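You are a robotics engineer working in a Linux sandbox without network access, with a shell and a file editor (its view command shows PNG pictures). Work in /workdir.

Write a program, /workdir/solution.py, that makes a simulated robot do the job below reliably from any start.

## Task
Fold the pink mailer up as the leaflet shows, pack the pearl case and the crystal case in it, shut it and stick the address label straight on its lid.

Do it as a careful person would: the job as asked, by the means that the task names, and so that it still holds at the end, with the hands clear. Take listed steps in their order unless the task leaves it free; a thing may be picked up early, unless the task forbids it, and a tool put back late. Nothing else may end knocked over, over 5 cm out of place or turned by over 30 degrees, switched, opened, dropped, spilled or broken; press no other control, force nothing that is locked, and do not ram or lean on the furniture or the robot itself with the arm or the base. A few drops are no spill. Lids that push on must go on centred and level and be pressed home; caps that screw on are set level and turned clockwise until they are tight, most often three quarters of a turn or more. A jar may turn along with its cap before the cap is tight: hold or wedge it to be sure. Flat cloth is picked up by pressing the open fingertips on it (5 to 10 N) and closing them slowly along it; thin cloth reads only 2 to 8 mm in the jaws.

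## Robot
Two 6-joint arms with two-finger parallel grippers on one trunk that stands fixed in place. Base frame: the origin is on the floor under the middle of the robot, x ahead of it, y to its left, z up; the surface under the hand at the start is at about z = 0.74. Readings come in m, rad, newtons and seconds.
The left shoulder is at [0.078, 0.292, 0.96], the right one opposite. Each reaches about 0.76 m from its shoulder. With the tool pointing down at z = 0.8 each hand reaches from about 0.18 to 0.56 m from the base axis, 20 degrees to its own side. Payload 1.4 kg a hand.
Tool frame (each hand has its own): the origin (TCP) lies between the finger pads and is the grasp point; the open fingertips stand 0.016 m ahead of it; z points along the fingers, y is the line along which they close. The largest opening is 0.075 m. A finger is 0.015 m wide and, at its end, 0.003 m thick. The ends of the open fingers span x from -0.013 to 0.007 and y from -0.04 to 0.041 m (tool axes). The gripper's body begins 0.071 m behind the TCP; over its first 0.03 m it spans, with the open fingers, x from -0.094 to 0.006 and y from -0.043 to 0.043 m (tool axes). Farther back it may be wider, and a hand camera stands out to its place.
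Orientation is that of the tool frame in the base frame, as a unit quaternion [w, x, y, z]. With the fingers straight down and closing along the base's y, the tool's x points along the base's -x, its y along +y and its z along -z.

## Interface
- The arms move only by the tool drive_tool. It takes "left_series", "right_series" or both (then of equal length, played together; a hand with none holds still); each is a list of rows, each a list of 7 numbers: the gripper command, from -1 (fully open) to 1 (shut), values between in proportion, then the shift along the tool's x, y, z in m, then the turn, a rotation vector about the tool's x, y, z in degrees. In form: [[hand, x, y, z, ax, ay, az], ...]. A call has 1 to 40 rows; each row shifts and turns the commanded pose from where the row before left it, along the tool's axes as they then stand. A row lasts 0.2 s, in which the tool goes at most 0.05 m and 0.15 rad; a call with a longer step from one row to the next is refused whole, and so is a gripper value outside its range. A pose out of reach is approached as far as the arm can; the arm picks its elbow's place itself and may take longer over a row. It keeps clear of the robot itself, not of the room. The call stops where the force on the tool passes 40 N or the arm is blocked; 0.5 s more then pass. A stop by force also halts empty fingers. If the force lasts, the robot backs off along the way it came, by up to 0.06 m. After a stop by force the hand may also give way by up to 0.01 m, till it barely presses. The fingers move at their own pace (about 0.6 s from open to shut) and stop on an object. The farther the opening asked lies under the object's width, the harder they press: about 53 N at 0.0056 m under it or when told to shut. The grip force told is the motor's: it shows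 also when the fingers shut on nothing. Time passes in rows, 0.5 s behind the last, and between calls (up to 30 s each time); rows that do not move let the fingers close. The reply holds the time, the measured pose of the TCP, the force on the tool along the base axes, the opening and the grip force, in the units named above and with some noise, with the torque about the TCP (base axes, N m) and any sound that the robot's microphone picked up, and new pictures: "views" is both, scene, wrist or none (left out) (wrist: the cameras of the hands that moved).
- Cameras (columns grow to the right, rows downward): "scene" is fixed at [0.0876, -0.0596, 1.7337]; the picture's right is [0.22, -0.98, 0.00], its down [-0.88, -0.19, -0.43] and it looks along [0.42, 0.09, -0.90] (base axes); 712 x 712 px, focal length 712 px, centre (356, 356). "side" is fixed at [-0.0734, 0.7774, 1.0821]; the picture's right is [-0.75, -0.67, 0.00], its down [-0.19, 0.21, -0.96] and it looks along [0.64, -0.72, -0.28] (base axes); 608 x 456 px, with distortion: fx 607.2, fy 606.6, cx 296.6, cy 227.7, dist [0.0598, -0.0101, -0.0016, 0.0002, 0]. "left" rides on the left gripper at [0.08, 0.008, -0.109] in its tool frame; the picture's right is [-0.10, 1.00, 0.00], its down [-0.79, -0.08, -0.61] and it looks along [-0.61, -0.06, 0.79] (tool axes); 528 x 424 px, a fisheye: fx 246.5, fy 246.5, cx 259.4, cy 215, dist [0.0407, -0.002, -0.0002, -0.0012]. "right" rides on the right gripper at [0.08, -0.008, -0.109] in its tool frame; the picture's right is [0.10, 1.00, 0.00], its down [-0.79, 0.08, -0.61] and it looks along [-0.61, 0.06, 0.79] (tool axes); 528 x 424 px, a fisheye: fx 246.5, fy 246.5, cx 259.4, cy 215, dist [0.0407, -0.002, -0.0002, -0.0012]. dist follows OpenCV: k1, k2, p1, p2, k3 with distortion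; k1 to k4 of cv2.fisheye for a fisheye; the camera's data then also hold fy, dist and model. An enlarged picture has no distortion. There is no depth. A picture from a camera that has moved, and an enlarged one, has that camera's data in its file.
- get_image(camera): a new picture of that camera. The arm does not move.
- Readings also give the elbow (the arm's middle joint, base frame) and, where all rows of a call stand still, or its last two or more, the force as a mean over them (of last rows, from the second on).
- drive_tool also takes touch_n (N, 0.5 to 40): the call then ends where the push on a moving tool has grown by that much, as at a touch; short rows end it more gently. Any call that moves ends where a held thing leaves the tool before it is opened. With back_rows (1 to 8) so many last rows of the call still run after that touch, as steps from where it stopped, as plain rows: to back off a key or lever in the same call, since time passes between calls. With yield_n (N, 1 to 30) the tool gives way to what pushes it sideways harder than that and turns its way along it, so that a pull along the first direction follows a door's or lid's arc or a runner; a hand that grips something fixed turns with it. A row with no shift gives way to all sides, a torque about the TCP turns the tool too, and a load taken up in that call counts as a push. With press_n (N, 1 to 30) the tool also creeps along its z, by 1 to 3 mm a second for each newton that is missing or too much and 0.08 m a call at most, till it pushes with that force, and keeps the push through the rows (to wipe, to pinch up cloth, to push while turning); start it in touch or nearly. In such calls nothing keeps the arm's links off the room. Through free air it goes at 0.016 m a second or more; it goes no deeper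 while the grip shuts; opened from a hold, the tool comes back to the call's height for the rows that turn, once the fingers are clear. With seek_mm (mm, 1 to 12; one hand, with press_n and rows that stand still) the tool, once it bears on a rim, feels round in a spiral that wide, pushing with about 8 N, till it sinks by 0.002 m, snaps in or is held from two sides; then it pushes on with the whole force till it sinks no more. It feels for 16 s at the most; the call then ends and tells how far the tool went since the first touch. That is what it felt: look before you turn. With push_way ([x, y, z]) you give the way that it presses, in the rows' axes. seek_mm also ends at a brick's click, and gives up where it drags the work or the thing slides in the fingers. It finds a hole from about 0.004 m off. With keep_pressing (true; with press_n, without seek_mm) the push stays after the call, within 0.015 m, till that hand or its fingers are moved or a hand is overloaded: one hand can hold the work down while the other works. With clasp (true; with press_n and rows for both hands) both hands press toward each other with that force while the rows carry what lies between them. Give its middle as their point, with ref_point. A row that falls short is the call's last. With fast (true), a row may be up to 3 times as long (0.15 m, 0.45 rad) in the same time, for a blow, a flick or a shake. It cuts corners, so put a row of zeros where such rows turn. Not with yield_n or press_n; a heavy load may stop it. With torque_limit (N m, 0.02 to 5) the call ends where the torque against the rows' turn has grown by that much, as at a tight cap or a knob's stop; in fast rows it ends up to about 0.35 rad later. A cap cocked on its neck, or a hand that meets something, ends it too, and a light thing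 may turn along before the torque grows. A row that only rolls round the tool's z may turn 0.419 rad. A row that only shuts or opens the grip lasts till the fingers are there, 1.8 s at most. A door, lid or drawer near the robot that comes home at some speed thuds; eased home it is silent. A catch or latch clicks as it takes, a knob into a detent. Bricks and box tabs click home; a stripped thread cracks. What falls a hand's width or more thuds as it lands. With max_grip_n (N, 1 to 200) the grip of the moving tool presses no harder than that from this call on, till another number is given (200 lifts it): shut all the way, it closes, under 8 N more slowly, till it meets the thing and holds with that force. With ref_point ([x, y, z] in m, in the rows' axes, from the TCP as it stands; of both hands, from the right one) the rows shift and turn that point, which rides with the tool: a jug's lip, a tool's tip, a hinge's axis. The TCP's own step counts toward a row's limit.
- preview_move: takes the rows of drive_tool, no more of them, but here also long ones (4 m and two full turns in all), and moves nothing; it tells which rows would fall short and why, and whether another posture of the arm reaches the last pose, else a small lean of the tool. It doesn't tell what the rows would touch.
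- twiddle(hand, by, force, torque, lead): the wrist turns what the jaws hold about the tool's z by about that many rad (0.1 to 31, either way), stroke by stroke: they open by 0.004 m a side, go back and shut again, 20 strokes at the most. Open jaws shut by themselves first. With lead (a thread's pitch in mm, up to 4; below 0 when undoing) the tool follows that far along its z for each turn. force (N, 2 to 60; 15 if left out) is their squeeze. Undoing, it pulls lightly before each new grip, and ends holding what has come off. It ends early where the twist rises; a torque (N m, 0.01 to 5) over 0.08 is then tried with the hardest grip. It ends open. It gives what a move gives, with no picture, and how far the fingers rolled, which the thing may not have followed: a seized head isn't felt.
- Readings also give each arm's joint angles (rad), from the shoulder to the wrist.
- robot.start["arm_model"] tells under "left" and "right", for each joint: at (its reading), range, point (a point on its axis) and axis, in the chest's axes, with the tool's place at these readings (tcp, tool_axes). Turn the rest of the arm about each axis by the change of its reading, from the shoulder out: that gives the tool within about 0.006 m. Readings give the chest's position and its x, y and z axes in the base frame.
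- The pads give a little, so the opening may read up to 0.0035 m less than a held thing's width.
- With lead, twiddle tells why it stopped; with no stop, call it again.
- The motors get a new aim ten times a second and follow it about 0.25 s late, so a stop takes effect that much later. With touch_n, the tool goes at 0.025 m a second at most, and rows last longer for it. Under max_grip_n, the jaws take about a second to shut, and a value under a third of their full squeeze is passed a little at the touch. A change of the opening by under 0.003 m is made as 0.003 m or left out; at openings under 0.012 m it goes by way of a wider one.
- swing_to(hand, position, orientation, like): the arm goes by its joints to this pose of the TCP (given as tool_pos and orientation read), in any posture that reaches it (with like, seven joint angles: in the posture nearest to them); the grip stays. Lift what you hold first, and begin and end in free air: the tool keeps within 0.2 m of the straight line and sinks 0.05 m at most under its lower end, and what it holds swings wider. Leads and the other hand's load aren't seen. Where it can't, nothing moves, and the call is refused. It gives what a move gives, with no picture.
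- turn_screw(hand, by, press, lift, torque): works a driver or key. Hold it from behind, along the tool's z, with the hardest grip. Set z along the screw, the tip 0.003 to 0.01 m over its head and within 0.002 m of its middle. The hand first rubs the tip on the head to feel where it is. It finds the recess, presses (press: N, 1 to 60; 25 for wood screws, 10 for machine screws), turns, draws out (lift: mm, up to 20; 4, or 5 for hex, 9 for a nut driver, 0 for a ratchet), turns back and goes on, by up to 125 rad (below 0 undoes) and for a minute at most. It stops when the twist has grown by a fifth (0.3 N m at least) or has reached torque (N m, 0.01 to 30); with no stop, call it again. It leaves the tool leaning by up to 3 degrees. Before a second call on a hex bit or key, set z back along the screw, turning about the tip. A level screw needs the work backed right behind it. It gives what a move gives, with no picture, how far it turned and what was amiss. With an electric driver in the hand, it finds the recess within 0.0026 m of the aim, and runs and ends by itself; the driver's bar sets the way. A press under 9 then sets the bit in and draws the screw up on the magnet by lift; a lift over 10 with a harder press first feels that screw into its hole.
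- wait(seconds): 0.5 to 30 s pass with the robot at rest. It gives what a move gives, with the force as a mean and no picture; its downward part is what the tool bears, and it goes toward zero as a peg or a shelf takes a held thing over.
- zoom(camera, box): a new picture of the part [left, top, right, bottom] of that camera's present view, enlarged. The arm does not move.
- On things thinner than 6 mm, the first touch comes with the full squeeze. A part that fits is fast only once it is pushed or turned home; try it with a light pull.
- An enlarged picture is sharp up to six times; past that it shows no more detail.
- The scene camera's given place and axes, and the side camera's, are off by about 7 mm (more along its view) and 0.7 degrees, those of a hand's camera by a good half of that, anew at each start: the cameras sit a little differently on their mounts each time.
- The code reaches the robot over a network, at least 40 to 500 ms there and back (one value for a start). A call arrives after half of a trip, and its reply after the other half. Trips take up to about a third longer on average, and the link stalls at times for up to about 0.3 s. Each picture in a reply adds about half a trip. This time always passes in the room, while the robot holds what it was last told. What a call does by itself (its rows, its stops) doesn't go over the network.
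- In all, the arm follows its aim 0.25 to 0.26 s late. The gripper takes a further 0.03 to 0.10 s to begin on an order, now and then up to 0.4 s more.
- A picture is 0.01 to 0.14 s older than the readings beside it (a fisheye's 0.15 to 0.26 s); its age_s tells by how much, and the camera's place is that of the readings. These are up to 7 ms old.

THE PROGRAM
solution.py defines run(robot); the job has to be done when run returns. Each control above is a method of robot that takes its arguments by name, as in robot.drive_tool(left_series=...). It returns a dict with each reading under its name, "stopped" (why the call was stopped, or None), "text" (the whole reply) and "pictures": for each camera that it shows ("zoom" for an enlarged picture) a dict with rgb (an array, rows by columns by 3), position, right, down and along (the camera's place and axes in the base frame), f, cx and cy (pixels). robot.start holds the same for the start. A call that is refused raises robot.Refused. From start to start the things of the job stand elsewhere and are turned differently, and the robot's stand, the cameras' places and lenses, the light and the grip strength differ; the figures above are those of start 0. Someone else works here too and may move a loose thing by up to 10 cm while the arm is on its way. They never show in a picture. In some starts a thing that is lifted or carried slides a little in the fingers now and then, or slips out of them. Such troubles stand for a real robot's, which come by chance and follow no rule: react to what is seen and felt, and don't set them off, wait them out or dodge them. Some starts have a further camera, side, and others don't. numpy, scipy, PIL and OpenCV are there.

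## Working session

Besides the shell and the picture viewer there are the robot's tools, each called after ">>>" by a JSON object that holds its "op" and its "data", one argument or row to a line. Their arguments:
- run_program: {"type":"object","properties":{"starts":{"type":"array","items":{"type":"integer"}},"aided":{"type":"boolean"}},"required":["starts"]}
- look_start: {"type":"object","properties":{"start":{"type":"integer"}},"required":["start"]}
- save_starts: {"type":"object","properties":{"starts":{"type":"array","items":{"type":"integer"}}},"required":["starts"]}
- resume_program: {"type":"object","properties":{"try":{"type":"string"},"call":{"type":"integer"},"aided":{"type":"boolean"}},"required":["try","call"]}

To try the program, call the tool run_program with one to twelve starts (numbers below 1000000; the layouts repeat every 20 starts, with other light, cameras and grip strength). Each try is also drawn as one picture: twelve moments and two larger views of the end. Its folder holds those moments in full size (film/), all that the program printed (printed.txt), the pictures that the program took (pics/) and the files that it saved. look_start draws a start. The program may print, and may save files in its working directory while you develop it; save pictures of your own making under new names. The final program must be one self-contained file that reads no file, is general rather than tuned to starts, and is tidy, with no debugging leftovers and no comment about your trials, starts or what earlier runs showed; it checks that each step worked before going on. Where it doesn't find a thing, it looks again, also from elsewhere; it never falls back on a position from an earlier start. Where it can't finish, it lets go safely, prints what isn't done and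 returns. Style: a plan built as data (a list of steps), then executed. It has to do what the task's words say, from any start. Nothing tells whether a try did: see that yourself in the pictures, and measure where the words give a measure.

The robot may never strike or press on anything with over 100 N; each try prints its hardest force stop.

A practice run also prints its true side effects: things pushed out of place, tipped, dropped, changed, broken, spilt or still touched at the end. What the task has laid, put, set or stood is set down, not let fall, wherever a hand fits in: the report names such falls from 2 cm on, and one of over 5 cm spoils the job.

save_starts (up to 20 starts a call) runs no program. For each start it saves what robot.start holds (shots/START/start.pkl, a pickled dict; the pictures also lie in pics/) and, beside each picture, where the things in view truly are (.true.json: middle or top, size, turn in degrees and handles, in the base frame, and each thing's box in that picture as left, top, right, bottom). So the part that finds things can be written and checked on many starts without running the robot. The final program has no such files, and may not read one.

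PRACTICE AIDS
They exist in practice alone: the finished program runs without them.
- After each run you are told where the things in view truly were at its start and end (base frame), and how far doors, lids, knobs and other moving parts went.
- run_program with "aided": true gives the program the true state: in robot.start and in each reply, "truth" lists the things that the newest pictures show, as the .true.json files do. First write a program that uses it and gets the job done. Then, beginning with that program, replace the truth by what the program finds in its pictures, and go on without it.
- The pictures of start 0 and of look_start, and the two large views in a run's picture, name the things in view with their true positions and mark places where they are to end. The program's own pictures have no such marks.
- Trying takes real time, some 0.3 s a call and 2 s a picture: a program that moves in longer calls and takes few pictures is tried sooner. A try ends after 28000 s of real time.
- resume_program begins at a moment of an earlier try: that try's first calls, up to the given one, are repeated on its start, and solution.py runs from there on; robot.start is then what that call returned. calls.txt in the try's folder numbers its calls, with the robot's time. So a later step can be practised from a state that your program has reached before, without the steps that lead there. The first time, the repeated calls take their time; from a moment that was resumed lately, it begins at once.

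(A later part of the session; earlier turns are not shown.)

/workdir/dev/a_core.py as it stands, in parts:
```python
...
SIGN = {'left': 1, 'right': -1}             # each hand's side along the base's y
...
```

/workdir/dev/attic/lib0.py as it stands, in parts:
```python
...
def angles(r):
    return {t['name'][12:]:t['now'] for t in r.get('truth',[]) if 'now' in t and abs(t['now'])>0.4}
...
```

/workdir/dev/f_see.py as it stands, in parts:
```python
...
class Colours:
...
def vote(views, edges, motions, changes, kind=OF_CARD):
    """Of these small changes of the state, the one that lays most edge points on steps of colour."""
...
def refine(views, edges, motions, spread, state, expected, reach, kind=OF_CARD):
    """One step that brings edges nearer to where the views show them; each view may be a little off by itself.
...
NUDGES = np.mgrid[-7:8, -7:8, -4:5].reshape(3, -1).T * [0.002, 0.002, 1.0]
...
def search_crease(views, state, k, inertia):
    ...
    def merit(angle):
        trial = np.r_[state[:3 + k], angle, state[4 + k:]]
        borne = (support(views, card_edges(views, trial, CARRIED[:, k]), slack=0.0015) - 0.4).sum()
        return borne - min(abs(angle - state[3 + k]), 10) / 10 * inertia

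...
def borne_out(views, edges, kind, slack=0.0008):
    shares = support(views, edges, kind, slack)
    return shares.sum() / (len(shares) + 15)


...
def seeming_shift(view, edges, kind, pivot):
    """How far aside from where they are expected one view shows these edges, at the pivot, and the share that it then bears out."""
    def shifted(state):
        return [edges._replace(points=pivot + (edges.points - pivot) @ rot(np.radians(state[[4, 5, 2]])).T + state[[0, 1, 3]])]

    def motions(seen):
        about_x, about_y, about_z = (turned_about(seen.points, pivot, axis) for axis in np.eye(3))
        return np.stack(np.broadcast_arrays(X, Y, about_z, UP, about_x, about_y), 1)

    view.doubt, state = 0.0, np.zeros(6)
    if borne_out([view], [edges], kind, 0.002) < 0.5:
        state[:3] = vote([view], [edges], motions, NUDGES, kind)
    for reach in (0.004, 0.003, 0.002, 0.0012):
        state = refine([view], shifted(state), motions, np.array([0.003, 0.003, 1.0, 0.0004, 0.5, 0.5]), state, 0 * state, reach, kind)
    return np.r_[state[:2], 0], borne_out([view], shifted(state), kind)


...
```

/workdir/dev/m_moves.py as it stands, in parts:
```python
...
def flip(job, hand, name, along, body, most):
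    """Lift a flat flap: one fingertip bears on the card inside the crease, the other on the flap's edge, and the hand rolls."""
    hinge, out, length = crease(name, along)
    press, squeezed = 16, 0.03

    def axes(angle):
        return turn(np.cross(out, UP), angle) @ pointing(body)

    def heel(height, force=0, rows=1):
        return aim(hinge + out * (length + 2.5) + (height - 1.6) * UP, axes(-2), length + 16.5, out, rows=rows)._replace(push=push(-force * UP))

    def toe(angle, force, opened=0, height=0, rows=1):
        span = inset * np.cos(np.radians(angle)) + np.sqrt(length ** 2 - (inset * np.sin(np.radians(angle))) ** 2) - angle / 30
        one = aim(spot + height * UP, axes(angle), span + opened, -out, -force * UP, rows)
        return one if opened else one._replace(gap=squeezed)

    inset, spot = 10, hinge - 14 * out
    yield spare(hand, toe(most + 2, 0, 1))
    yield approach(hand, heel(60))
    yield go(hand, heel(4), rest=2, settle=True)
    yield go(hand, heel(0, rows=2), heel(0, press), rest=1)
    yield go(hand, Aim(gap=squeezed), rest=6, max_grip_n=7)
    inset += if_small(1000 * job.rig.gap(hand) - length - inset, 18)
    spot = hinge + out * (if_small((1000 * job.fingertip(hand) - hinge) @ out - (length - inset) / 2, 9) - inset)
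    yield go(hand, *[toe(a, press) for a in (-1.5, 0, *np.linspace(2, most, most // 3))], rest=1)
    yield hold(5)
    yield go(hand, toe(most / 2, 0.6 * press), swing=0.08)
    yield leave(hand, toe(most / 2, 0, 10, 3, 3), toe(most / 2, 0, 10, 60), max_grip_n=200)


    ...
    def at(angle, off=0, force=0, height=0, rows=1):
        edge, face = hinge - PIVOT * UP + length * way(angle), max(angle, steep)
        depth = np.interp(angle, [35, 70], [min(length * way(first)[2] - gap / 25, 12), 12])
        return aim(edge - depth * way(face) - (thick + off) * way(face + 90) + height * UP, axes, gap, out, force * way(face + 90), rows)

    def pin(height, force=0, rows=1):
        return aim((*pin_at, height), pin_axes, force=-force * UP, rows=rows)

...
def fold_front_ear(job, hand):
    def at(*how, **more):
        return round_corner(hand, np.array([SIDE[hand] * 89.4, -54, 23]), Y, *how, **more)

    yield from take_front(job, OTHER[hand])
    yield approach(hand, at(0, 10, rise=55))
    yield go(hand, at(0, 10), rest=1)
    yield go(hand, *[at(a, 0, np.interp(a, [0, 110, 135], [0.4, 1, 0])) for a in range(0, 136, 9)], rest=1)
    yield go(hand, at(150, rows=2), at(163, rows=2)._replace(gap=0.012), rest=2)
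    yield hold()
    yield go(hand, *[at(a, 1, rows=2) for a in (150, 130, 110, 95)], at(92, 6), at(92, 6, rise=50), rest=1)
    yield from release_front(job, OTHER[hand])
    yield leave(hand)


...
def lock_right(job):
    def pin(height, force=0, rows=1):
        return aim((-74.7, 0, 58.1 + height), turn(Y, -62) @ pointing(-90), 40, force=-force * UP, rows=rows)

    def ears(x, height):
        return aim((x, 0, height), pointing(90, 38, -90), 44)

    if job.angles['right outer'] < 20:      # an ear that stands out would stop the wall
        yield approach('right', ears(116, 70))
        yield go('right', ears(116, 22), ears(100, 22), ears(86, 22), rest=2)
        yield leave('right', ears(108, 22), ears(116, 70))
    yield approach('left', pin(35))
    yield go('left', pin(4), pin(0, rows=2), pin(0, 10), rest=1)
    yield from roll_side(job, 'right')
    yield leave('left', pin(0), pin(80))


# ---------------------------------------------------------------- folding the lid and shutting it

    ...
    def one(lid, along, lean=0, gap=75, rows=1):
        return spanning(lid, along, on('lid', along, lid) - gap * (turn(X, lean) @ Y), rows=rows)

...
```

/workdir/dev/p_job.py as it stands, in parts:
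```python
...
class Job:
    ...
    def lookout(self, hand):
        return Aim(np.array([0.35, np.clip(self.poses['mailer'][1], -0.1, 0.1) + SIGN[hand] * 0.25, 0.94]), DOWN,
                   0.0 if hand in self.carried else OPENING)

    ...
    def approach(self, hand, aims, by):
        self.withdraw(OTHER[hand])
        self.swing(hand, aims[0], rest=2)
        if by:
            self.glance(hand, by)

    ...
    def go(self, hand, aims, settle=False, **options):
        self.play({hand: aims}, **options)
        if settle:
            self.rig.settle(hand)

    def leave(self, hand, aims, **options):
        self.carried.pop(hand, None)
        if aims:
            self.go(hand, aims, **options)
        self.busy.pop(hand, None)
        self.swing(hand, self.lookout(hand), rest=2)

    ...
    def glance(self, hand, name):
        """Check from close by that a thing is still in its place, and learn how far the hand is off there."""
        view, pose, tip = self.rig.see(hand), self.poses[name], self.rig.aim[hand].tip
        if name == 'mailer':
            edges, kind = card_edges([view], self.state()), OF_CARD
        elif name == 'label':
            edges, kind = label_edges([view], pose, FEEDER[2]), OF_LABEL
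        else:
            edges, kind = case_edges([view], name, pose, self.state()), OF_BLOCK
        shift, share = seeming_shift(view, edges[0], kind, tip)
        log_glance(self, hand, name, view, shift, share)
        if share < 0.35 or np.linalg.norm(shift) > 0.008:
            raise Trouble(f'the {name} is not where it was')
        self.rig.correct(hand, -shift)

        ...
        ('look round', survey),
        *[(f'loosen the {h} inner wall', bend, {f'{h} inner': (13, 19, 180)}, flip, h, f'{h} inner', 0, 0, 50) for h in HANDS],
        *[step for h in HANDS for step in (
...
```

```bash
cd /workdir/dev; cat e_card.py g_room.py n_cases.py y_dev.py; cat bld; cat seg sm
```

```text
# ---------------------------------------------------------------- the mailer as hinged panels

def cut_panels():
    """Each panel's parent, a point on its crease, the way it runs from there when flat, and its outline (mm)."""
    def band(half, near, far):
        return [(-half, near), (half, near), (half, far), (-half, far)]

    def both(half):
        return [tuple(p) for p in mirrored(half) * 1000]

    panels = {'base': (None, (0, 0), (0, 0), band(92, -52.4, 52.4)),
              'front': ('base', (0, -52.4), (0, -1), both(NOTCH + [(89.4, -106.3), (89.4, -52.4)])),
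              'back': ('base', (0, 52.4), (0, 1), band(89.4, 52.4, 106.4)),
              'lid': ('back', (0, 106.4), (0, 1), band(82.4, 106.4, 207.3)),
              'tuck': ('lid', (0, 207.3), (0, 1), both(TUCK))}
    parts = [('front ear', 'front', 89.4, [(x, -y) for x, y in EAR]), ('back ear', 'back', 89.4, EAR),
             ('wing', 'lid', 82.4, WING), ('outer', 'base', 92, [(92, -53), (146.6, -53), (146.6, 53), (92, 53)]),
             ('top', 'outer', 146.6, [(146.6, -49.7), (152.4, -49.7), (152.4, 49.7), (146.6, 49.7)]),
             ('inner', 'top', 152.4, [(152.4, -49.7), (204.7, -46.6), (204.7, 46.6), (152.4, 49.7)])]
    for side, way in (('left', -1), ('right', 1)):
        for name, parent, crease, outline in parts:
            panels[f'{side} {name}'] = (parent if parent in panels else f'{side} {parent}', (way * crease, 0), (way, 0),
                                        [(way * x, y) for x, y in outline])
    return panels


PANELS = cut_panels()
PIVOT = 0.8     # height of the creases' axes over the table, mm


def fold(angles):
    """Turn and shift (mm) that take each panel from the flat blank to its place at these crease angles."""
    moves = {'base': (np.eye(3), np.zeros(3))}
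    for name, (parent, crease, way, _) in list(PANELS.items())[1:]:
        spin, point = turn(np.cross([*way, 0], UP), angles.get(name, 0.0)), np.array([*crease, PIVOT])
        axes, shift = moves[parent]
        moves[name] = (axes @ spin, axes @ (point - spin @ point) + shift)
    return moves


def on_panel(name, point, angles):
    """Where a point of the flat blank (mm) lies when it is folded."""
    axes, shift = fold(angles)[name]
    return axes @ point + shift


def cover_panels(step=9.0):
    """Points all over each panel of the flat blank (mm)."""
    covers = {}
    for name, (_, _, _, outline) in PANELS.items():
        outline = np.array(outline, np.float32)
        lines = [np.linspace(a, b, int((b - a) / step) + 2) for a, b in zip(outline.min(0), outline.max(0))]
        points = [p for p in np.stack(np.meshgrid(*lines), -1).reshape(-1, 2) if cv2.pointPolygonTest(outline, p.tolist(), True) > -0.1]
        covers[name] = np.array([(*p, PIVOT) for p in points + list(outline)])
    return covers


COVERS = cover_panels()


def card_points(angles, outline=False):
    """Points on the folded card, or only its panels' corners, in the mailer's frame (m)."""
    parts = {name: COVERS[name][-len(PANELS[name][3]):] if outline else COVERS[name] for name in PANELS}
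    return np.vstack([parts[name] @ axes.T + shift for name, (axes, shift) in fold(angles).items()]) / 1000


# ---------------------------------------------------------------- the room that the hands have

Block = namedtuple('Block', 'pose size foot', defaults=(0.0,))
BEAM = [Block((0.085, 0, 0), (0.17, 0.86, 0.085), 0.06), Block((0.0, 0, 0), (0.18, 0.3, 0.6))] + [
    Block((0.078, y, 0), (0.09, 0.1, 0.15), 0.14) for y in (-0.292, 0.292)]
HULL = np.array(  # balls that fill the hand: x, y, z from the fingertips' middle, radius (mm), and which finger they ride on
    [(85, 0, -134, 20, 0), (40, 0, -138, 9, 0), (-43, 0, -125, 30, 0), (-43, 0, -190, 34, 0)]
    + [(x, side * 35, z, 15, 0) for side in (-1, 1) for x, z in ((-3, -98), (-44, -98), (-84, -93))]
    + [(x, side * y, z, r, side) for side in (-1, 1) for x, y, z, r in (
        (1, 1, -4, 5), (1, 3, -24, 7), (-20, 3, -24, 6), (-2, 7, -48, 11), (-44, 7, -52, 10), (-4, 14, -76, 15), (-82, 14, -78, 16))], float)
BALLS = HULL[:, 3] / 1000
FINGERTIPS = HULL[:, 2] > -10
LEAN_BACK = 0.4     # how far things that stand on the table give way per m of height; the leaflet leans back by more


def hull(tips, axes, gaps):
    """The middles of the hand's balls."""
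    local = HULL[:, :3] / 1000 + np.asarray(gaps)[..., None, None] / 2 * HULL[:, 4:] * Y
    return tips[..., None, :] + local @ np.swapaxes(axes, -1, -2)


def apart(arms, poses):
    """How far the two hands and wrists are from each other at these poses: {hand: (tips, axes, gaps)}."""
    balls = []
    for hand, (tips, axes, gaps) in poses.items():
        (_, _, joint, wrist, _), _ = arms[hand].chain(arms[hand].posture(tips, axes))
        motor = unit(np.cross(wrist - joint, np.cross(UP, wrist - arms[hand].foot)))
        balls.append(np.concatenate([hull(tips, axes, gaps), np.stack([joint, wrist, wrist + 0.07 * motor], -2)], -2))
    radii = np.r_[BALLS, 0.038, 0.036, 0.036]
    gaps = np.linalg.norm(balls[0][..., None, :] - balls[1][..., None, :, :], axis=-1) - radii[:, None] - radii
    return np.nan_to_num(gaps, nan=1.0).min((-1, -2))


def from_blocks(blocks, points):
    """How far points are from the nearest of these upright blocks; negative inside."""
    least = np.full(points.shape[:-1], 1.0)
    for pose, size, foot in blocks:
        origin, axes = placed(pose)
        out = np.abs((points - origin) @ axes - (foot + size[2] / 2) * UP) - np.array(size) / 2
        least = np.minimum(least, np.linalg.norm(np.maximum(out, 0), axis=-1) + np.minimum(out.max(-1), 0))
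    return least


def depth_in(mask):
    """How far each cell of the map lies inside the mask; negative outside."""
    return (distance_transform_edt(mask) - distance_transform_edt(~mask)) * CELL


def on_map(chart, points):
    return map_coordinates(chart, np.moveaxis(points[..., :2] - GRID[0, 0, :2], -1, 0) / CELL, order=1, mode='nearest')


def disc(radius):
    return cv2.getStructuringElement(cv2.MORPH_ELLIPSE, (2 * int(radius / CELL) + 1,) * 2)


class Room:
    """A map of the bare table top, and the things on it that must not be touched."""

    def __init__(self, views, mailer, feeder):
        self.feeder = feeder
        bare = np.any([view.from_above(view.colours.wood) > 0.5 for view in views], 0).astype(np.uint8)
        bare = cv2.morphologyEx(bare, cv2.MORPH_OPEN, disc(0.005))
        corners = (in_room(mailer, np.c_[OUTLINE, 0 * OUTLINE[:, 0]]) - GRID[0, 0])[:, 1::-1] / CELL
        blank = cv2.fillPoly(np.zeros_like(bare), [corners.round().astype(np.int32)], 1)
        _, parts = cv2.connectedComponents(bare | cv2.dilate(blank, disc(0.005)) | (from_blocks([feeder], GRID) < 0.02))
        top = cv2.morphologyEx((parts == parts[blank > 0][0]).astype(np.uint8), cv2.MORPH_CLOSE, disc(0.045)) > 0
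        self.top = depth_in(top)
        self.open = depth_in(top | (GRID[..., 0] < 0.3))

    def clearance(self, points):
        """How far points are from the feeder, from the robot's body and from whatever else stands on the table."""
        return np.minimum(from_blocks(BEAM + [self.feeder], points), on_map(self.open, points) + LEAN_BACK * (points[..., 2] - TABLE))


# ---------------------------------------------------------------- the cases

Grip = namedtuple('Grip', 'hand body lean width')
PACKING_LEAN = 35
CARRY = 85      # height at which a case passes over the tray's walls, mm


def grips(name, leans, across_length=False):
    """Ways to hold a case by two sides, with the hand leaning along them."""
    length, width, _ = np.array(CASES[name]) * 1000
    bodies = {0: width, 180: width} | ({90: length, -90: length} if across_length and length < 60 else {})
    return [Grip(hand, body, lean, size) for lean in leans for hand in HANDS for body, size in bodies.items()]


def on_case(grip, height, opened=None, force=0, rows=1):
    gap = 0 if opened is None else min(grip.width + opened, 75)
    return aim((0, 0, 5 + height), stance(grip.body, grip.lean, grip.body + 180), gap, force=-force * UP, rows=rows)


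def take(name, grip, floor=0):
    yield approach(grip.hand, on_case(grip, floor + 70, 22), name)
    yield go(grip.hand, on_case(grip, floor + 18, 22), rest=1, settle=True)
    yield go(grip.hand, on_case(grip, floor, 22), rest=2)
    yield go(grip.hand, on_case(grip, floor), rest=3, max_grip_n=45)
    yield held(grip.hand, name, grip.width)
    yield go(grip.hand, on_case(grip, floor + 20), on_case(grip, CARRY), step=0.02)


def put(name, grip, floor=0):
    yield approach(grip.hand, on_case(grip, CARRY), 'mailer' if floor else None)
    yield go(grip.hand, on_case(grip, floor + 10), step=0.015, rest=1, settle=True)
    yield held(grip.hand, name, grip.width)
    yield go(grip.hand, on_case(grip, floor, rows=2), on_case(grip, floor, force=2), rest=2)
    yield leave(grip.hand, on_case(grip, floor), on_case(grip, floor, 9, rows=4), on_case(grip, floor + 20, 9), on_case(grip, 95, 9), step=0.02)


# ---------------------------------------------------------------- the label

Pinch = namedtuple('Pinch', 'hand side tilt roll')      # the side that the gripper's body is on, and how the hand leans
PINCHES = [Pinch(hand, side, tilt, roll) for roll in (0, 20, 40, 60) for tilt in (35, 28, 22) for side in (1, -1) for hand in HANDS]
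LID_TOP = 54.5
LABEL_AT = (20, 2.5)    # where the leaflet shows the label's middle on the lid, mm


def pinching(pinch, tilt):
    """The hand's axes with the label running out of the fingers along y and downward."""
    return pointing(pinch.side * 90, tilt, 180) @ turn(Y, pinch.roll)


def on_feeder(pinch, along, height, gap=0, rows=1):
    """An aim for the lower fingertip, from the label's overhanging end."""
    return aim((0, along - 500 * LABEL[1], 1000 * FEEDER[2] + height), pinching(pinch, pinch.tilt), gap, -Y, rows=rows)


def peel(pinch):
    """Scoop up the end that overhangs the feeder, and draw the label off."""
    def at(*how):
        return on_feeder(pinch, *how)

    def scooping(*stages, **options):
        return go(pinch.hand, *[at(8 + 7 * t, -12 + 14 * t, 30 * (1 - t), 2) for t in stages], step=0.005, rest=2, **options)

    yield approach(pinch.hand, at(-25, 30, 30), 'label')
    yield go(pinch.hand, at(-8, -12, 30), rest=1, settle=True)
    yield go(pinch.hand, at(7.5, -12, 30), step=0.005, rest=2)
    yield scooping(0.15, 0.3, 0.45, 0.6)
    yield scooping(0.8, 1, max_grip_n=30)
    yield held(pinch.hand, 'label', 0)
    yield go(pinch.hand, at(19, 15), at(28, 35), at(35, 60), at(35, 90), step=0.005, rest=1)


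def put_back(pinch):
    stages = [(35, 90), (35, 60), (28, 35), (19, 15), (15, 2), (15, 2, 10, 3), (0, 0, 10), (-8, 30, 10)]
    yield approach(pinch.hand, on_feeder(pinch, *stages[0]), None)
    yield leave(pinch.hand, *[on_feeder(pinch, *stage) for stage in stages], step=0.005)


def stick(pinch):
    """Lay the label down from its far end on, hold it there with the other hand and slip the fingers out."""
    hand, helper, reach = pinch.hand, OTHER[pinch.hand], 59.5

    def at(angle, gap=0, back=0, height=0, rows=1):
        end = np.array([LABEL_AT[0], LABEL_AT[1] + 33, LID_TOP])
        return aim(end + turn(X, -angle) @ (-reach * Y) - back * Y + height * UP, pinching(pinch, 50), gap, -Y, rows=rows)

    def pin(height, force=0, rows=1):
        axes = pointing(SIDE[helper] * 90, 30, -SIDE[helper] * 90)
        return aim((LABEL_AT[0], LABEL_AT[1] + 14, LID_TOP + height), axes, force=-force * UP, rows=rows)

    yield approach(hand, at(43, height=45))
    yield go(hand, at(43, height=8), rest=1, settle=True)
    yield go(hand, at(40), step=0.005, rest=2)
    yield go(hand, *[at(a) for a in np.linspace(40, 5, 8)], step=0.005, rest=2)
    yield approach(helper, pin(60))
    yield go(helper, pin(6), rest=1)
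    yield go(helper, pin(0), pin(0, 5), step=0.005, rest=2)
    yield go(hand, at(5, 10, rows=3), at(5, 10, 12, 1), at(5, 10, 30, 1), step=0.005, rest=1)
    yield leave(hand, at(5, 10, 45, 10), at(5, 10, 45, 60), step=0.01)
    yield leave(helper, pin(0), pin(60))


def smooth(hand, middle):
    """Press the label on all along."""
    def at(along, height, force=0, rows=1):
        return aim((middle[0], middle[1] + along, LID_TOP + height), pointing(0), 36, force=-force * UP, rows=rows)

    yield approach(hand, at(30, 60))
    for along in (30, 15, 0, -15, -30):
        yield go(hand, at(along, 8), at(along, 0), at(along, 0, 6, 2), Aim(rows=2), at(along, 0), at(along, 8), step=0.01)
    yield leave(hand, at(-30, 60))

# ================================================================ dev harness
import pickle, os, traceback, sys, base64, zlib, time
np.set_printoptions(precision=4,suppress=True,linewidth=220)
_LOG=[None]; _P=[None]; DRY=globals().get('DRY'); VERB=[1]
def log(*a):
    if _LOG[0] is None: _LOG[0]=open('log.txt','a')
    print(f'[{_P[0].n if _P[0] else 0}]',*a,file=_LOG[0],flush=True)
def pname(n): return n.replace('pink mailer ','').replace(' wall top',' top').replace(' wall','').replace('lid wing','wing').replace(' flap','').replace('pink ','')
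class Proxy:
    def __init__(s,r,n=0): s.r=r; s.n=n; s.start=r.start; s.Refused=r.Refused; s.T={}; s.seen={}; s.eat(r.start)
    def eat(s,rep):
        for t in rep.get('truth',[]): s.T[pname(t['name'])]=t; s.seen[pname(t['name'])]=s.n
    def __getattr__(s,k):
        f=getattr(s.r,k)
        def g(**kw):
            s.n+=1; rep=f(**kw); s.eat(rep)
            extra=[l for l in rep['text'].split('\n') if l and not l.startswith(('left_','right_','time','chest','left joints','right joints','stops so far'))]
            if k=='drive_tool' and (extra or rep['stopped']): log('  !!',str(extra)[:200])
            return rep
        return g
def short(n): return ''.join(w[0] for w in n.split()) if n!='tuck' else 'tk'
def tpose(n): t=_P[0].T[n]; return np.array([*t['centre'][:2],t['yaw']],float)
def tang(since): return {n:t['now'] for n,t in _P[0].T.items() if 'now' in t and _P[0].seen[n]>=since}
def fa(A): return ' '.join(f'{short(n)}={a:.0f}' for n,a in sorted(A.items()) if abs(a)>1.5)
def both(job,tag=''):
    if 'mailer' not in job.poses: return
    o,a=placed(job.poses['mailer']); m=_P[0].T.get('mailer'); out=[]; f=lambda v,n=0:','.join(f'{x:.{n}f}' for x in v)
    for h in [h for h in job.busy if job.busy[h]]:
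        p,R=job.rig.where(h); out.append(f"{h[0].upper()} {f(a.T@(p-o)*1000)} e {f(a.T@(p-job.rig.aim[h].tip)*1000)} F {f(a.T@job.rig.force(h),1)} g{job.rig.gap(h)*1000:.0f}")
    ap=apart(job.rig.arms,{h:job.rig.aim[h][:3] for h in HANDS})
    log('    .',tag,' | '.join(out),f'apart {ap*1000:.0f}' if ap<0.03 else '','|',m and f"box {f(a.T@(np.array(m['centre'])-o)*1000)} {wrap(m['yaw']-job.poses['mailer'][2]):.0f} t{m['tilt']}",fa({n:a for n,a in tang(_P[0].n-1).items() if abs(a-SHOWN.get(n,0))>1.5 and not SHOWN.update({n:a})}))
_go=Job.go; SHOWN={}
def go_(s,h,aims,**k):
    try: _go(s,h,aims,**k)
    finally: both(s,h[0])
Job.go=go_
_see=Rig.see
def see_(s,name,*a,**k):
    v=_see(s,name,*a,**k)
    if v: v.call=_P[0].n; v.name=name
    return v
Rig.see=see_
def meta(v): return {k:x for k,x in v.__dict__.items() if k in('position','axes','focal','centre','model','dist','size','call','name')}
def record(kind,job,views,**more):
    A=tang(min([v.call for v in views]+[_P[0].n]))
    pickle.dump(dict(kind=kind,views=[meta(v) for v in views],pose=job.poses['mailer'],angles=dict(job.angles),tangles=A,truth={n:t for n,t in _P[0].T.items() if 'now' not in t},busy=list(job.busy),step=STEP[0],**more),open('looks.pkl','ab')); return A
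def terr(n,p,per=360):
    n={'label':'address label'}.get(n,n)
    if n not in _P[0].T or p is None: return '?'
    e=p-tpose(n); return f'{e[0]*1000:.0f},{e[1]*1000:.0f},{wrap(e[2],per):.1f}'
def log_look(s,views,bent,pose,A,q):
    T=record('look',s,views,bent=bent); d=pose-s.poses['mailer']
    log('  look',f'{pose[0]*1000:.0f},{pose[1]*1000:.0f},{pose[2]:.0f} d{d[0]*1000:.0f},{d[1]*1000:.0f},{d[2]:.0f} e{terr("mailer",pose)} q{q:.2f}',' '.join(f"{short(n)}={A[n]:.0f}"+(f"/{T[n]:.0f}" if abs(A[n]-T.get(n,A[n]))>2.5 else '') for n in A if n in bent or abs(A[n]-T.get(n,A[n]))>4 or abs(A[n]-s.angles[n])>6))
def log_glance(s,h,name,view,shift,q):
    record('glance',s,[view],name=name,at=s.poses[name],tip=s.rig.aim[h].tip)
    log('  g'+h[0].upper(),','.join(f'{x:.1f}' for x in placed(s.poses[name])[1].T@shift*1000),f'q{q:.2f}')
def log_locate(s,views,name,pose,q):
    record('locate',s,views,name=name); log('  at',name[:5],f'n{len(views)} e{terr(name,pose,360 if name=="label" else 180)} q{q:.2f}')
def log_case(s,views,name,fit):
    record('case',s,views,name=name,at=fit[0]); o,a=placed(s.poses['mailer']); p=a.T@(placed(fit[0])[0]-o)*1000
    log('  in',name[:5],f'{p[0]:.0f},{p[1]:.0f},{wrap(fit[0][2]-s.poses["mailer"][2],180):.1f} e{terr(name,fit[0],180)} q{fit[1]:.2f}')
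def log_way(h,room,best):
    if room.min()<min(0.002,room[0]-0.002,room[-1]-0.002): log('  note way',h[0],f'{room.min()*1000:.0f} at {room.argmin()}/{len(room)} ends {room[0]*1000:.0f} {room[-1]*1000:.0f} b{best}')
def dump(job,i):
    r=job.rig.robot; job.rig.robot=None
    d=job.__dict__|{'pinch':job.pinch and tuple(job.pinch),'busy':{h:tuple(a) for h,a in job.busy.items()},'room':job.room and {k:(tuple(v) if k=='feeder' else (v*1000).clip(-120,120).round().astype(np.int8)) for k,v in job.room.__dict__.items()},'rig':job.rig.__dict__|{'arms':{h:a.__dict__ for h,a in job.rig.arms.items()},'aim':{h:tuple(a) for h,a in job.rig.aim.items()},'lenses':{k:{a:b for a,b in v.__dict__.items() if a!='colours'}|{'rgb':None} for k,v in job.rig.lenses.items()}}}
    pickle.dump((d,i,r.n,r.T),open(f'ck_{i:02d}.pkl','wb')); job.rig.robot=r
def make(cls,d): o=cls.__new__(cls); o.__dict__.update(d); return o
def restore(d,robot):
    job=make(Job,d); job.shunned=[]; job.pinch=job.pinch and Pinch(*job.pinch); job.rig=make(Rig,d['rig']); job.rig.arms={h:make(Arm,a) for h,a in d['rig']['arms'].items()}; job.rig.robot=robot
    job.rig.aim={h:Aim(*a) for h,a in job.rig.aim.items()}; job.busy={h:Aim(*a) for h,a in job.busy.items()}; job.rig.lenses={k:make(View,v) for k,v in job.rig.lenses.items()}
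    job.room=d['room'] and make(Room,{k:(Block(*v) if k=='feeder' else v/1000.) for k,v in d['room'].items()}); return job
STEP=[0]
def run(robot):
    first=0
    if RESUME:
        d,first,n,T=pickle.loads(zlib.decompress(base64.b64decode(RESUME))); _P[0]=robot=Proxy(robot,n); robot.seen=dict.fromkeys(T,0)|robot.seen; robot.T=T|robot.T; job=restore(d,robot)
    else:
        _P[0]=robot=Proxy(robot); job=Job(robot)
    try:
        for i,(name,fn,*args) in enumerate(PLAN):
            if i<first: continue
            if i>=STOP: break
            STEP[0]=i; log('=== step',i,name,f'cpu {time.process_time():.0f}'); ok=not attempt(job,fn,*args)
            if not ok: log('GIVEN UP'); attempt(job,let_go); return
            dump(job,i+1)
        log('END OK')
    except Exception:
        t=traceback.format_exc().split('\n'); log('Traceback',' < '.join(l.strip()[18:].split(', ',1)[-1] for l in t[::-1] if l.startswith('  File'))[:190],t[-2])
#!/usr/bin/env python3
"""bld [-r RUN STEP] [-s STOP] extra.py ... : build dev solution from parts ([a-x]_*.py) + extras; prints the resume call"""
import sys,glob,os,pickle,base64,zlib,py_compile,re
os.chdir('/workdir/dev'); a=sys.argv[1:]; res='None'; stop=99
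while a and a[0] in('-r','-s'):
    if a[0]=='-r':
        run=glob.glob('/workdir/runs/'+a[1]+'*')[0]; raw=open(f'{run}/ck_{int(a[2]):02d}.pkl','rb').read(); res=repr(base64.b64encode(zlib.compress(raw)).decode())
        print('resume: try',os.path.basename(run),'call',pickle.loads(raw)[2]); a=a[3:]
    else: stop=int(a[1]); a=a[2:]
parts=[f for f in sorted(glob.glob('[a-s]_*.py'))]
src=''.join(open(f).read() for f in parts+['y_dev.py']+a)+f'\nSTOP={stop}\nRESUME={res}\n'
compile(src,'solution.py','exec'); open('/workdir/solution.py','w').write(src); print('built',len(src))
#!/bin/bash
# seg RUN FROM TO : log lines between two calls
awk -F'[][]' -v a=$2 -v b=$3 '$2>=a && $2<=b' /workdir/runs/$1*/log.txt | sed 's/\]  */] /' | cut -c1-${W:-200}
#!/usr/bin/env python3
"""sm RUN.. [-from N]: very short log"""
import sys,glob,re
a=sys.argv[1:]; frm=0
if '-from' in a: frm=int(a[-1]); a=a[:-2]
for r in a:
  for d in sorted(glob.glob(f'/workdir/runs/{r}*')):
    out=[]; st=0; last=''; prev=None
    for l in open(d+'/log.txt'):
        m=re.match(r'\[(\d+)\] +(.*)',l.rstrip())
        if not m: continue
        n,t=m.groups(); o=None
        if t.startswith('=== step'): st=int(t.split()[2]); o=f'#{st}'; 
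        elif t.startswith('drag'): o='d' if 'mailer' in t else 'F'
        elif t.startswith('stow'): o='S'+t[5]
        elif t.startswith('TROUBLE'): o=f'T[{n}:'+t[8:].replace('the ','').replace(' stands at','').replace(' degrees','')[:60]+']'
        elif t.startswith('!!'):
            if 'held thing left' in t and st in(12,13,14,17,18,19,20): continue
            o='click'*t.count('click') if 'heard: click' in t else f'![{n}:'+re.sub(r'[\[\]\']|stopped in |the |; commanded.*','',t[3:])[:60]+']'
            key=re.sub(r'\d','',o)
            if key==prev: continue
        elif t.startswith('look'):
            w=t.split(); q=float(w[4][1:]); dd=[abs(int(x)) for x in w[2][1:].split(',')]
            if q<0.7 or max(dd[:2])>30: o=f'L[{n}:{w[2]} {w[4]}]'
        elif re.match('g[LR] ',t):
            w=t.split(); v=[abs(float(x)) for x in w[1].split(',')]
            if max(v)>4.5 or float(w[2][1:])<0.55: o=f'{w[0]}[{n}:{w[1]} {w[2]}]'
        elif t.startswith(('in ','Traceback','END','GIVEN','pinch','note')): o='{'+t[:230]+'}'
        elif t.startswith('at ') and float(t.split('q')[-1])<0.7: o='{'+t+'}'
        if o and st>=frm: out.append(o); prev=re.sub(r'\d','',o)
    s=' '.join(out); s=re.sub(r'(#\d+ (d )*)+(?=#)',lambda m:'d'*m[0].count('d')+' ' if 'd' in m[0] else '',s)
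    print(d.split('/')[-1],s,f'[{n} calls]')
```

```bash
cd /workdir/dev; cat > /tmp/e1.py <<'EOF'
import sys; sys.path.insert(0,'/workdir/dev'); from ed import *
sub('m_moves.py',"rest=6, max_grip_n=7)","rest=6, max_grip_n=8)",
"""    yield go(hand, *[toe(a, press) for a in (-1.5, 0, *np.linspace(2, most, most // 3))], rest=1)
""","""    yield go(hand, *[toe(a, press) for a in (-1.5, 0, 2, 4)])
    yield go(hand, *[toe(a, np.interp(a, [10, 25], [press, 5 + most / 5])) for a in np.linspace(6, most, most // 3)], rest=1, max_grip_n=13)
""",
"""    yield approach(hand, at(0, 10, rise=55))
    yield go(hand, at(0, 10), rest=1)
    yield go(hand, *[at(a, 0, np.interp(a, [0, 110, 135], [0.4, 1, 0]))""","""    yield approach(hand, at(0, 18, rise=55))
    yield go(hand, at(0, 18), rest=1)
    yield go(hand, *[at(a, 0, np.interp(a, [0, 110, 135], [0.4, 1, 0]))""",
"""    if job.angles['right outer'] < 20:      # an ear that stands out would stop the wall
        yield approach('right', ears(116, 70))
        yield go('right', ears(116, 22), ears(100, 22), ears(86, 22), rest=2)
        yield leave('right', ears(108, 22), ears(116, 70))
    yield approach('left', pin(35))
    yield go('left', pin(4), pin(0, rows=2), pin(0, 10), rest=1)
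""","""    yield approach('left', pin(35))
    yield go('left', pin(4), pin(0, rows=2), pin(0, 10), rest=1)
    if job.angles['right outer'] < 20:      # an ear that stands out would stop the wall
        yield approach('right', ears(116, 70))
        yield go('right', ears(116, 22), ears(100, 22), ears(86, 22), rest=2)
        yield leave('right', ears(108, 22), ears(116, 70))
""")
sub('p_job.py',"flip, h, f'{h} inner', 0, 0, 50)","flip, h, f'{h} inner', 0, 0, 42)",
"if share < 0.35 or np.linalg.norm(shift) > 0.008:","if share < 0.35 or np.linalg.norm(shift) > (0.015 if share > 0.6 else 0.008):",
"np.array([0.35, np.clip(self.poses['mailer'][1], -0.1, 0.1) + SIGN[hand] * 0.25, 0.94])","np.array([0.36 - SIGN[hand] * 0.04, np.clip(self.poses['mailer'][1], -0.1, 0.1) + SIGN[hand] * 0.25, 0.94])")
sub('f_see.py',"slack=0.0015) - 0.4).sum()","slack=0.0015) - 0.55).sum()",
"""    view.doubt, state = 0.0, np.zeros(6)
    if borne_out([view], [edges], kind, 0.002) < 0.5:
        state[:3] = vote([view], [edges], motions, NUDGES, kind)
    for reach in (0.004, 0.003, 0.002, 0.0012):
        state = refine([view], shifted(state), motions, np.array([0.003, 0.003, 1.0, 0.0004, 0.5, 0.5]), state, 0 * state, reach, kind)
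    return np.r_[state[:2], 0], borne_out([view], shifted(state), kind)
""","""    def fit(state):
        for reach in (0.004, 0.003, 0.002, 0.0012):
            state = refine([view], shifted(state), motions, np.array([0.003, 0.003, 1.0, 0.0004, 0.5, 0.5]), state, 0 * state, reach, kind)
        return np.r_[state[:2], 0], borne_out([view], shifted(state), kind)

    view.doubt = 0.0
    fits = fit(np.zeros(6)), fit(np.r_[vote([view], [edges], motions, NUDGES, kind), 0, 0, 0])
    return max(fits, key=lambda one: one[1] - 5 * np.linalg.norm(one[0]))
""")
EOF
python3 /tmp/e1.py; ./bld; ./sm 073_start37 073_start21; W=170 ./lg 073_start21 | tail -60
```

```text
built 124192
073_start37 dddd #8 d d T[254:front 3] #9 F ![280:"left hand out of reach, approached as far as arm can: row 1] T[280:left arm fell short] F ![293:"left hand out of reach, approached as far as arm can: row 1] T[293:left arm fell short] F ![306:"left hand out of reach, approached as far as arm can: row 1] T[306:left arm fell short] F ![319:"left hand out of reach, approached as far as arm can: row 1] T[319:left arm fell short] F ![332:"left hand out of reach, approached as far as arm can: row 1] T[332:left arm fell short] {GIVEN UP} [332 calls]
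073_start21 #2 Sp Sc d d T[158:left inner 10] #3 d T[207:right inner 9] dddd #9 T[368:front 100] T[388:front 123] T[408:front 122] #11 ![455:row 3 (left hand): force on tool passed its limit at 50 N (r] T[455:a hand was stopped: stopped in row 3 (left hand): force on t] #13 gL[569:-7.5,7.0,0.0 q0.46] T[569:mailer is not where it was] L[577:d62,6,0 q0.27] L[582:d105,-18,-38 q0.30] L[587:d-9,11,-1 q0.30] L[592:d2,15,-6 q0.38] L[597:d109,-24,-34 q0.30] T[597:mailer is not to be seen] L[603:d111,-24,-34 q0.21] L[608:d109,-24,-34 q0.27] L[613:d-9,14,-1 q0.25] L[618:d2,15,-6 q0.39] L[623:d106,-19,-38 q0.33] T[623:mailer is not to be seen] L[629:d53,-20,-4 q0.20] L[634:d105,-19,-38 q0.32] L[639:d105,-18,-38 q0.31] L[644:d2,15,-6 q0.39] L[649:d109,-24,-34 q0.29] T[649:mailer is not to be seen] L[655:d110,-24,-33 q0.21] L[660:d105,-19,-38 q0.29] L[665:d105,-18,-38 q0.29] L[670:d2,15,-6 q0.41] L[675:d106,-19,-38 q0.34] T[675:mailer is not to be seen] {GIVEN UP} [675 calls]
[533]    . -83.9,2.5,29.7 e 4.6,2.5,3.7 r 0.7,-1.4,0.0 F -0,-0,2 g12 box -13.5,-6.2,1.0 3.0 o 90.5 t 34.2 i 132.2 sum 166.4 ears 90.2 90.2 f 88.4 b 91.6
[535]    . -82.8,-0.4,42.5 e 0.6,-0.4,0.5 r -0.0,-0.5,-0.2 F 1,1,-2 g14 box -14.5,-7.2,3.0 3.0 o 89.5 t 35.5 i 123.8 sum 159.3 ears 89.8 89.5 f 88.4 b 91.6
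[536]    . -82.8,-0.4,47.6 e -1.3,-0.1,-0.2 r 0.1,0.2,0.4 F -0,-1,1 g30 box -14.5,-6.2,2.0 3.0 o 89.2 t 32.8 i 119.2 sum 152.0 ears 89.8 89.5 f 88.4 b 91.6
[537]    . -80.6,6.5,51.4 e -1.6,2.4,1.1 r 0.5,0.4,0.4 F 1,0,0 g48 box -16.4,-3.2,2.0 1.0 o 89.5 t 36.2 i 109.3 sum 145.5 ears 90.0 90.0 f 88.4 b 91.6
[538]    . -79.2,8.8,49.5 e -3.8,-0.2,-1.2 r -0.5,0.1,1.2 F 0,2,3 g48 box -17.4,-1.2,1.0 -0.0 o 90.2 t 37.4 i 114.7 sum 152.1 ears 90.0 90.0 f 88.4 b 91.6
[539]    . -80.0,6.7,46.0 e -1.2,-0.0,-0.4 r -0.4,-0.2,0.1 F -0,0,3 g58 box -17.4,-1.2,1.0 -0.0 o 89.8 t 40.2 i 123.7 sum 163.9 ears 89.9 89.5 f 88.4 b 91.6
[540]    . -79.6,7.6,44.7 e 4.5,1.3,-1.0 r 0.3,-1.8,0.6 F 2,0,4 g58 box -17.4,-1.2,1.0 -0.0 o 90.5 t 44.8 i 127.5 sum 172.3 ears 90.2 90.2 f 88.4 b 91.6
[541]    . -80.9,6.4,42.0 e 3.2,0.1,-2.6 r 0.2,-1.0,0.2 F 2,-2,15 g58 box -17.4,-1.2,1.0 -0.0 o 90.4 t 50.1 i 124.5 sum 174.6 ears 90.0 90.0 f 88.4 b 91.6
[542]    . -82.1,5.4,39.8 e 2.0,-0.9,-4.8 r 0.1,-0.8,-0.0 F 3,-3,20 g58 box -17.4,-1.2,1.0 -0.0 o 89.9 t 61.2 i 114.1 sum 175.3 ears 89.6 89.5 f 88.4 b 91.6
[543]    . -84.3,3.5,37.1 e -0.2,-2.8,-7.5 r -0.4,-0.5,-0.2 F 4,-4,26 g58 box -17.4,-1.2,1.0 -0.0 o 89.5 t 72.3 i 103.9 sum 176.2 ears 89.4 89.5 f 88.4 b 91.6
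[544]    . -77.8,8.6,47.8 e -0.2,0.3,-0.6 r 0.2,0.0,-0.2 F 1,-0,6 g55 box -17.4,-1.2,1.0 -0.0 o 87.5 t 57.3 i 93.7 sum 151.0 ears 89.4 89.4 f 88.4 b 91.6
[545]    . -77.2,8.4,49.9 e -1.7,-0.6,-0.8 r -0.0,0.1,0.3 F -0,-1,6 g49 box -16.4,-2.2,1.0 -0.0 o 87.6 t 56.2 i 89.3 sum 145.5 ears 89.4 89.4 f 88.4 b 91.6
[546]    . -77.4,6.7,45.9 e 1.5,-0.1,-0.6 r -0.4,-0.7,-0.0 F -0,-0,2 g59 box -17.4,-2.2,1.0 -0.0 o 88.4 t 56.3 i 101.7 sum 158.0 ears 89.4 89.4 f 88.4 b 91.6
[547]    . -81.2,7.0,44.1 e 4.5,0.8,-1.7 r -0.1,-2.0,0.8 F 0,-0,4 g59 box -17.4,-1.2,1.0 -0.0 o 90.4 t 59.5 i 120.1 sum 179.6 ears 89.9 89.9 f 88.4 b 91.6
[548]    . -81.8,5.2,41.3 e 3.8,-1.0,-3.4 r -0.4,-1.9,0.6 F 1,1,9 g59 box -17.4,-1.2,1.0 -0.0 o 90.0 t 69.4 i 110.7 sum 180.1 ears 89.5 89.5 f 88.4 b 91.6
[549]    . -83.0,4.9,39.8 e 2.7,-1.3,-5.0 r -0.5,-1.4,0.7 F 2,-3,18 g59 box -17.4,-1.2,1.0 -0.0 o 89.9 t 71.1 i 109.1 sum 180.2 ears 89.5 89.5 f 88.4 b 91.6
[550]    . -85.2,2.5,37.5 e 0.4,-3.7,-7.3 r -0.4,-1.2,0.6 F 3,0,24 g59 box -17.4,-1.2,1.0 -0.0 o 89.8 t 72.0 i 108.2 sum 180.2 ears 89.5 89.5 f 88.4 b 91.6
[551]    . -77.7,7.5,47.9 e -0.2,-0.8,-0.5 r -0.2,0.2,-0.2 F 1,-1,5 g54 box -17.4,-2.2,1.0 -0.0 o 87.5 t 60.3 i 90.7 sum 151.0 ears 89.5 89.4 f 88.4 b 91.6
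[552]    . -77.8,7.8,50.4 e -2.4,-1.2,-0.3 r -0.1,0.3,0.5 F 0,1,3 g51 box -17.4,-2.2,1.0 -0.0 o 86.8 t 55.5 i 90.0 sum 145.5 ears 89.5 89.4 f 88.4 b 91.6
[553]    . -77.5,4.9,46.2 e 1.3,-1.8,-0.3 r -0.4,-0.6,-0.3 F 0,0,3 g58 box -17.4,-2.2,1.0 -0.0 o 88.4 t 57.1 i 100.9 sum 158.0 ears 89.5 89.4 f 88.4 b 91.6
[554]    . -80.5,5.6,43.8 e 2.6,-0.8,-1.8 r -0.3,-1.1,0.3 F -1,-1,4 g58 box -17.4,-2.2,1.0 -0.0 o 89.6 t 65.1 i 108.8 sum 173.9 ears 89.5 89.5 f 88.4 b 91.6
[555]    . -80.6,4.0,40.8 e 2.5,-2.4,-3.7 r -0.7,-0.5,0.0 F 0,-1,12 g59 box -17.4,-2.2,1.0 -0.0 o 89.5 t 73.2 i 101.7 sum 174.9 ears 89.5 89.5 f 88.4 b 91.6
[556]    . -81.8,3.5,39.4 e 1.3,-2.9,-5.1 r -0.7,-0.5,0.0 F 2,-2,20 g59 box -17.4,-2.2,1.0 -0.0 o 89.5 t 73.2 i 101.7 sum 174.9 ears 89.5 89.5 f 88.4 b 91.6
[557]    . -84.6,1.0,36.4 e -1.5,-5.4,-8.1 r -1.2,0.2,0.0 F 3,-4,26 g59 box -17.4,-2.2,1.0 -0.0 o 89.5 t 73.2 i 101.7 sum 174.9 ears 89.5 89.5 f 88.4 b 91.6
[558]    . -79.0,6.9,47.1 e -1.4,-1.4,-1.3 r -0.1,0.1,-0.2 F 0,0,4 g55 box -17.4,-2.2,1.0 -0.0 o 87.7 t 62.3 i 90.7 sum 153.0 ears 89.5 89.4 f 88.4 b 91.6
[559]    . -76.7,7.3,50.0 e -1.3,-1.7,-0.7 r -0.2,0.5,0.2 F -1,-0,4 g50 box -17.4,-2.2,1.0 -0.0 o 89.1 t 56.5 i 89.0 sum 145.5 ears 89.5 89.4 f 88.4 b 91.6
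[560]    . -77.9,7.4,45.3 e 0.9,0.6,-1.1 r -0.2,-0.7,-0.4 F -0,1,3 g58 box -17.4,-1.2,1.0 -0.0 o 88.3 t 61.4 i 96.8 sum 158.2 ears 89.5 89.4 f 88.4 b 91.6
[561]    . -81.2,5.3,42.7 e 6.0,-0.9,-3.2 r -0.7,-2.1,0.1 F 1,0,2 g58 box -19.4,0.9,1.0 -2.0 o 90.1 t 63.9 i 115.2 sum 179.1 ears 89.6 89.6 f 88.4 b 91.6
[562]    . -82.0,3.6,40.4 e 5.1,-2.6,-4.5 r -0.9,-1.6,-0.2 F 2,1,10 g58 box -19.4,0.9,1.0 -2.0 o 89.9 t 69.3 i 110.7 sum 180.0 ears 89.5 89.5 f 88.4 b 91.6
[563]    . -83.8,3.0,38.6 e 3.4,-3.2,-6.4 r -1.1,-1.7,-0.2 F 1,0,19 g58 box -19.4,0.9,1.0 -2.0 o 89.9 t 71.4 i 108.5 sum 179.9 ears 89.5 89.5 f 88.4 b 91.6
[564]    . -85.3,0.5,36.1 e 1.8,-5.7,-8.9 r -1.4,-1.4,-0.2 F 0,0,25 g58 box -19.4,0.9,1.0 -2.0 o 89.8 t 73.3 i 106.5 sum 179.8 ears 90.0 89.5 f 88.4 b 91.6
[565]    . -75.0,6.0,46.7 e 2.5,-2.3,-1.7 r -0.9,-0.8,-1.0 F 3,0,2 g54 box -19.4,0.9,1.0 -2.0 o 89.7 t 73.2 i 105.8 sum 179.0 ears 89.9 89.5 f 88.4 b 91.6
[566]    . -75.6,9.1,91.4 e -0.5,0.8,1.9 r 0.1,-0.1,-0.2 F 0,1,-0 g54 box -19.4,0.9,1.0 -2.0 o 89.7 t 41.4 i 73.7 sum 115.1 ears 84.9 89.5 f 88.4 b 91.6
[569]   gL -7.5,7.0,0.0 q0.46
[569]   TROUBLE the mailer is not where it was
[577]   look 440,6,-88 d62,6,0 e51,-23,4.5 q0.27 f=146/82 b=-6 lfe=105/85 lbe=110/90 lo=59/50 lt=-0/39 li=25/70 rbe=6/74 ri=-3/33
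[582]   look 484,-18,-127 d105,-18,-38 e95,-47,-34.2 q0.30 f=-2/82 b=-7 lfe=103/85 lbe=15/90 lo=0/50 lt=-0/39 li=117/70 rfe=49/96 rbe=-0/74 ro=33/1 ri=23/33
[587]   look 369,12,-90 d-9,11,-1 e-20,-17,3.2 q0.30 f=91/82 b=-12 lfe=0/85 lbe=94/90 lo=0/50 lt=0/39 li=28/70 rfe=0/96
[592]   look 381,15,-95 d2,15,-6 e-8,-14,-1.9 q0.38 b=1 lfe=0/85 lbe=114/90 lo=-0/50 lt=0/39 li=28/70 rfe=5/96 rbe=74 ri=37/33
[597]   look 487,-24,-123 d109,-24,-34 e98,-53,-30.4 q0.30 f=1/82 b=-7/45 lfe=97/85 lbe=17/90 lo=0/50 lt=0/39 li=120/70 rfe=146/96 rbe=38/74 ro=77/1 ri=40/33
[597]   TROUBLE the mailer is not to be seen
[603]   look 489,-23,-123 d111,-24,-34 e100,-52,-29.8 q0.21 f=-2/82 b=-11 lfe=93/85 lbe=20/90 lo=0/50 lt=0/39 li=29/70 rfe=136/96 rbe=-0/74 ro=5/1 ri=38/33
[608]   look 488,-24,-123 d109,-24,-34 e99,-53,-30.1 q0.27 f=2/82 b=-9 lfe=96/85 lbe=18/90 lo=0/50 lt=-0/39 li=112/70 rfe=115/96 rbe=0/74 ro=18/1
[613]   look 369,15,-90 d-9,14,-1 e-20,-14,3.3 q0.25 f=91/82 b=-10 lfe=0/85 lbe=98/90 lo=0/50 lt=-0/39 li=28/70 rfe=0/96 rbe=67/74 ri=41/33
[618]   look 381,15,-95 d2,15,-6 e-8,-14,-1.9 q0.39 b=1 lfe=0/85 lbe=112/90 lo=-0/50 lt=-0/39 li=28/70 rfe=0/96 rbe=74
[623]   look 485,-19,-127 d106,-19,-38 e96,-48,-33.6 q0.33 f=0/82 b=-8/45 lfe=104/85 lbe=16/90 lo=0/50 lt=0/39 li=120/70 rfe=61/96 rbe=55/74 ro=58/1 ri=28/33
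[623]   TROUBLE the mailer is not to be seen
[629]   look 432,-19,-93 d53,-20,-4 e43,-48,0.0 q0.20 f=78/82 b=-11 lfe=10/85 lbe=6/90 lo=34/50 lt=-0/39 li=29/70 rfe=11/96 rbe=67/74
[634]   look 484,-18,-127 d105,-19,-38 e95,-47,-34.2 q0.32 f=-4/82 b=-9 lfe=101/85 lbe=16/90 lo=0/50 lt=-0/39 li=117/70 rfe=50/96 rbe=-0/74 ro=28/1
[639]   look 484,-18,-127 d105,-18,-38 e95,-47,-33.6 q0.31 f=20/82 b=-14 lfe=107/85 lbe=34/90 lo=0/50 lt=0/39 li=117/70 rfe=149/96 rbe=82/74 ro=69/1 ri=13/33
[644]   look 381,15,-95 d2,15,-6 e-8,-14,-1.9 q0.39 b=1 lfe=0/85 lbe=114/90 lo=-0/50 lt=-0/39 li=28/70 rfe=0/96 rbe=74
[649]   look 488,-24,-123 d109,-24,-34 e99,-53,-30.3 q0.29 f=-0/82 b=-8/45 lfe=96/85 lbe=17/90 lo=0/50 lt=0/39 li=122/70 rfe=147/96 rbe=37/74 ro=42/1
[649]   TROUBLE the mailer is not to be seen
[655]   look 489,-24,-122 d110,-24,-33 e100,-53,-29.2 q0.21 f=0/82 b=-9 lfe=92/85 lbe=20/90 lo=0/50 lt=0/39 li=29/70 rfe=135/96 rbe=1/74 ri=40/33
[660]   look 484,-19,-127 d105,-19,-38 e95,-48,-34.3 q0.29 f=-3/82 b=-6 lfe=102/85 lbe=15/90 lo=-0/50 lt=-0/39 li=117/70 rfe=49/96 rbe=-0/74 ro=28/1
[665]   look 484,-18,-127 d105,-18,-38 e95,-47,-33.9 q0.29 f=11/82 lfe=110/85 lbe=23/90 lo=0/50 lt=0/39 li=115/70 rfe=144/96 rbe=150/74 ro=70/1 ri=12/33
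[670]   look 381,15,-95 d2,15,-6 e-8,-14,-2.1 q0.41 b=1 lfe=0/85 lbe=114/90 lo=0/50 lt=0/39 li=30/70 rfe=5/96 rbe=74 ro=7/1 ri=29/33
[675]   look 484,-18,-127 d106,-19,-38 e95,-47,-33.7 q0.34 f=1/82 b=-8/45 lfe=104/85 lbe=16/90 lo=0/50 lt=0/39 li=120/70 rfe=61/96 rbe=55/74 ro=70/1 ri=13/33
[675]   TROUBLE the mailer is not to be seen
[675] GIVEN UP
```

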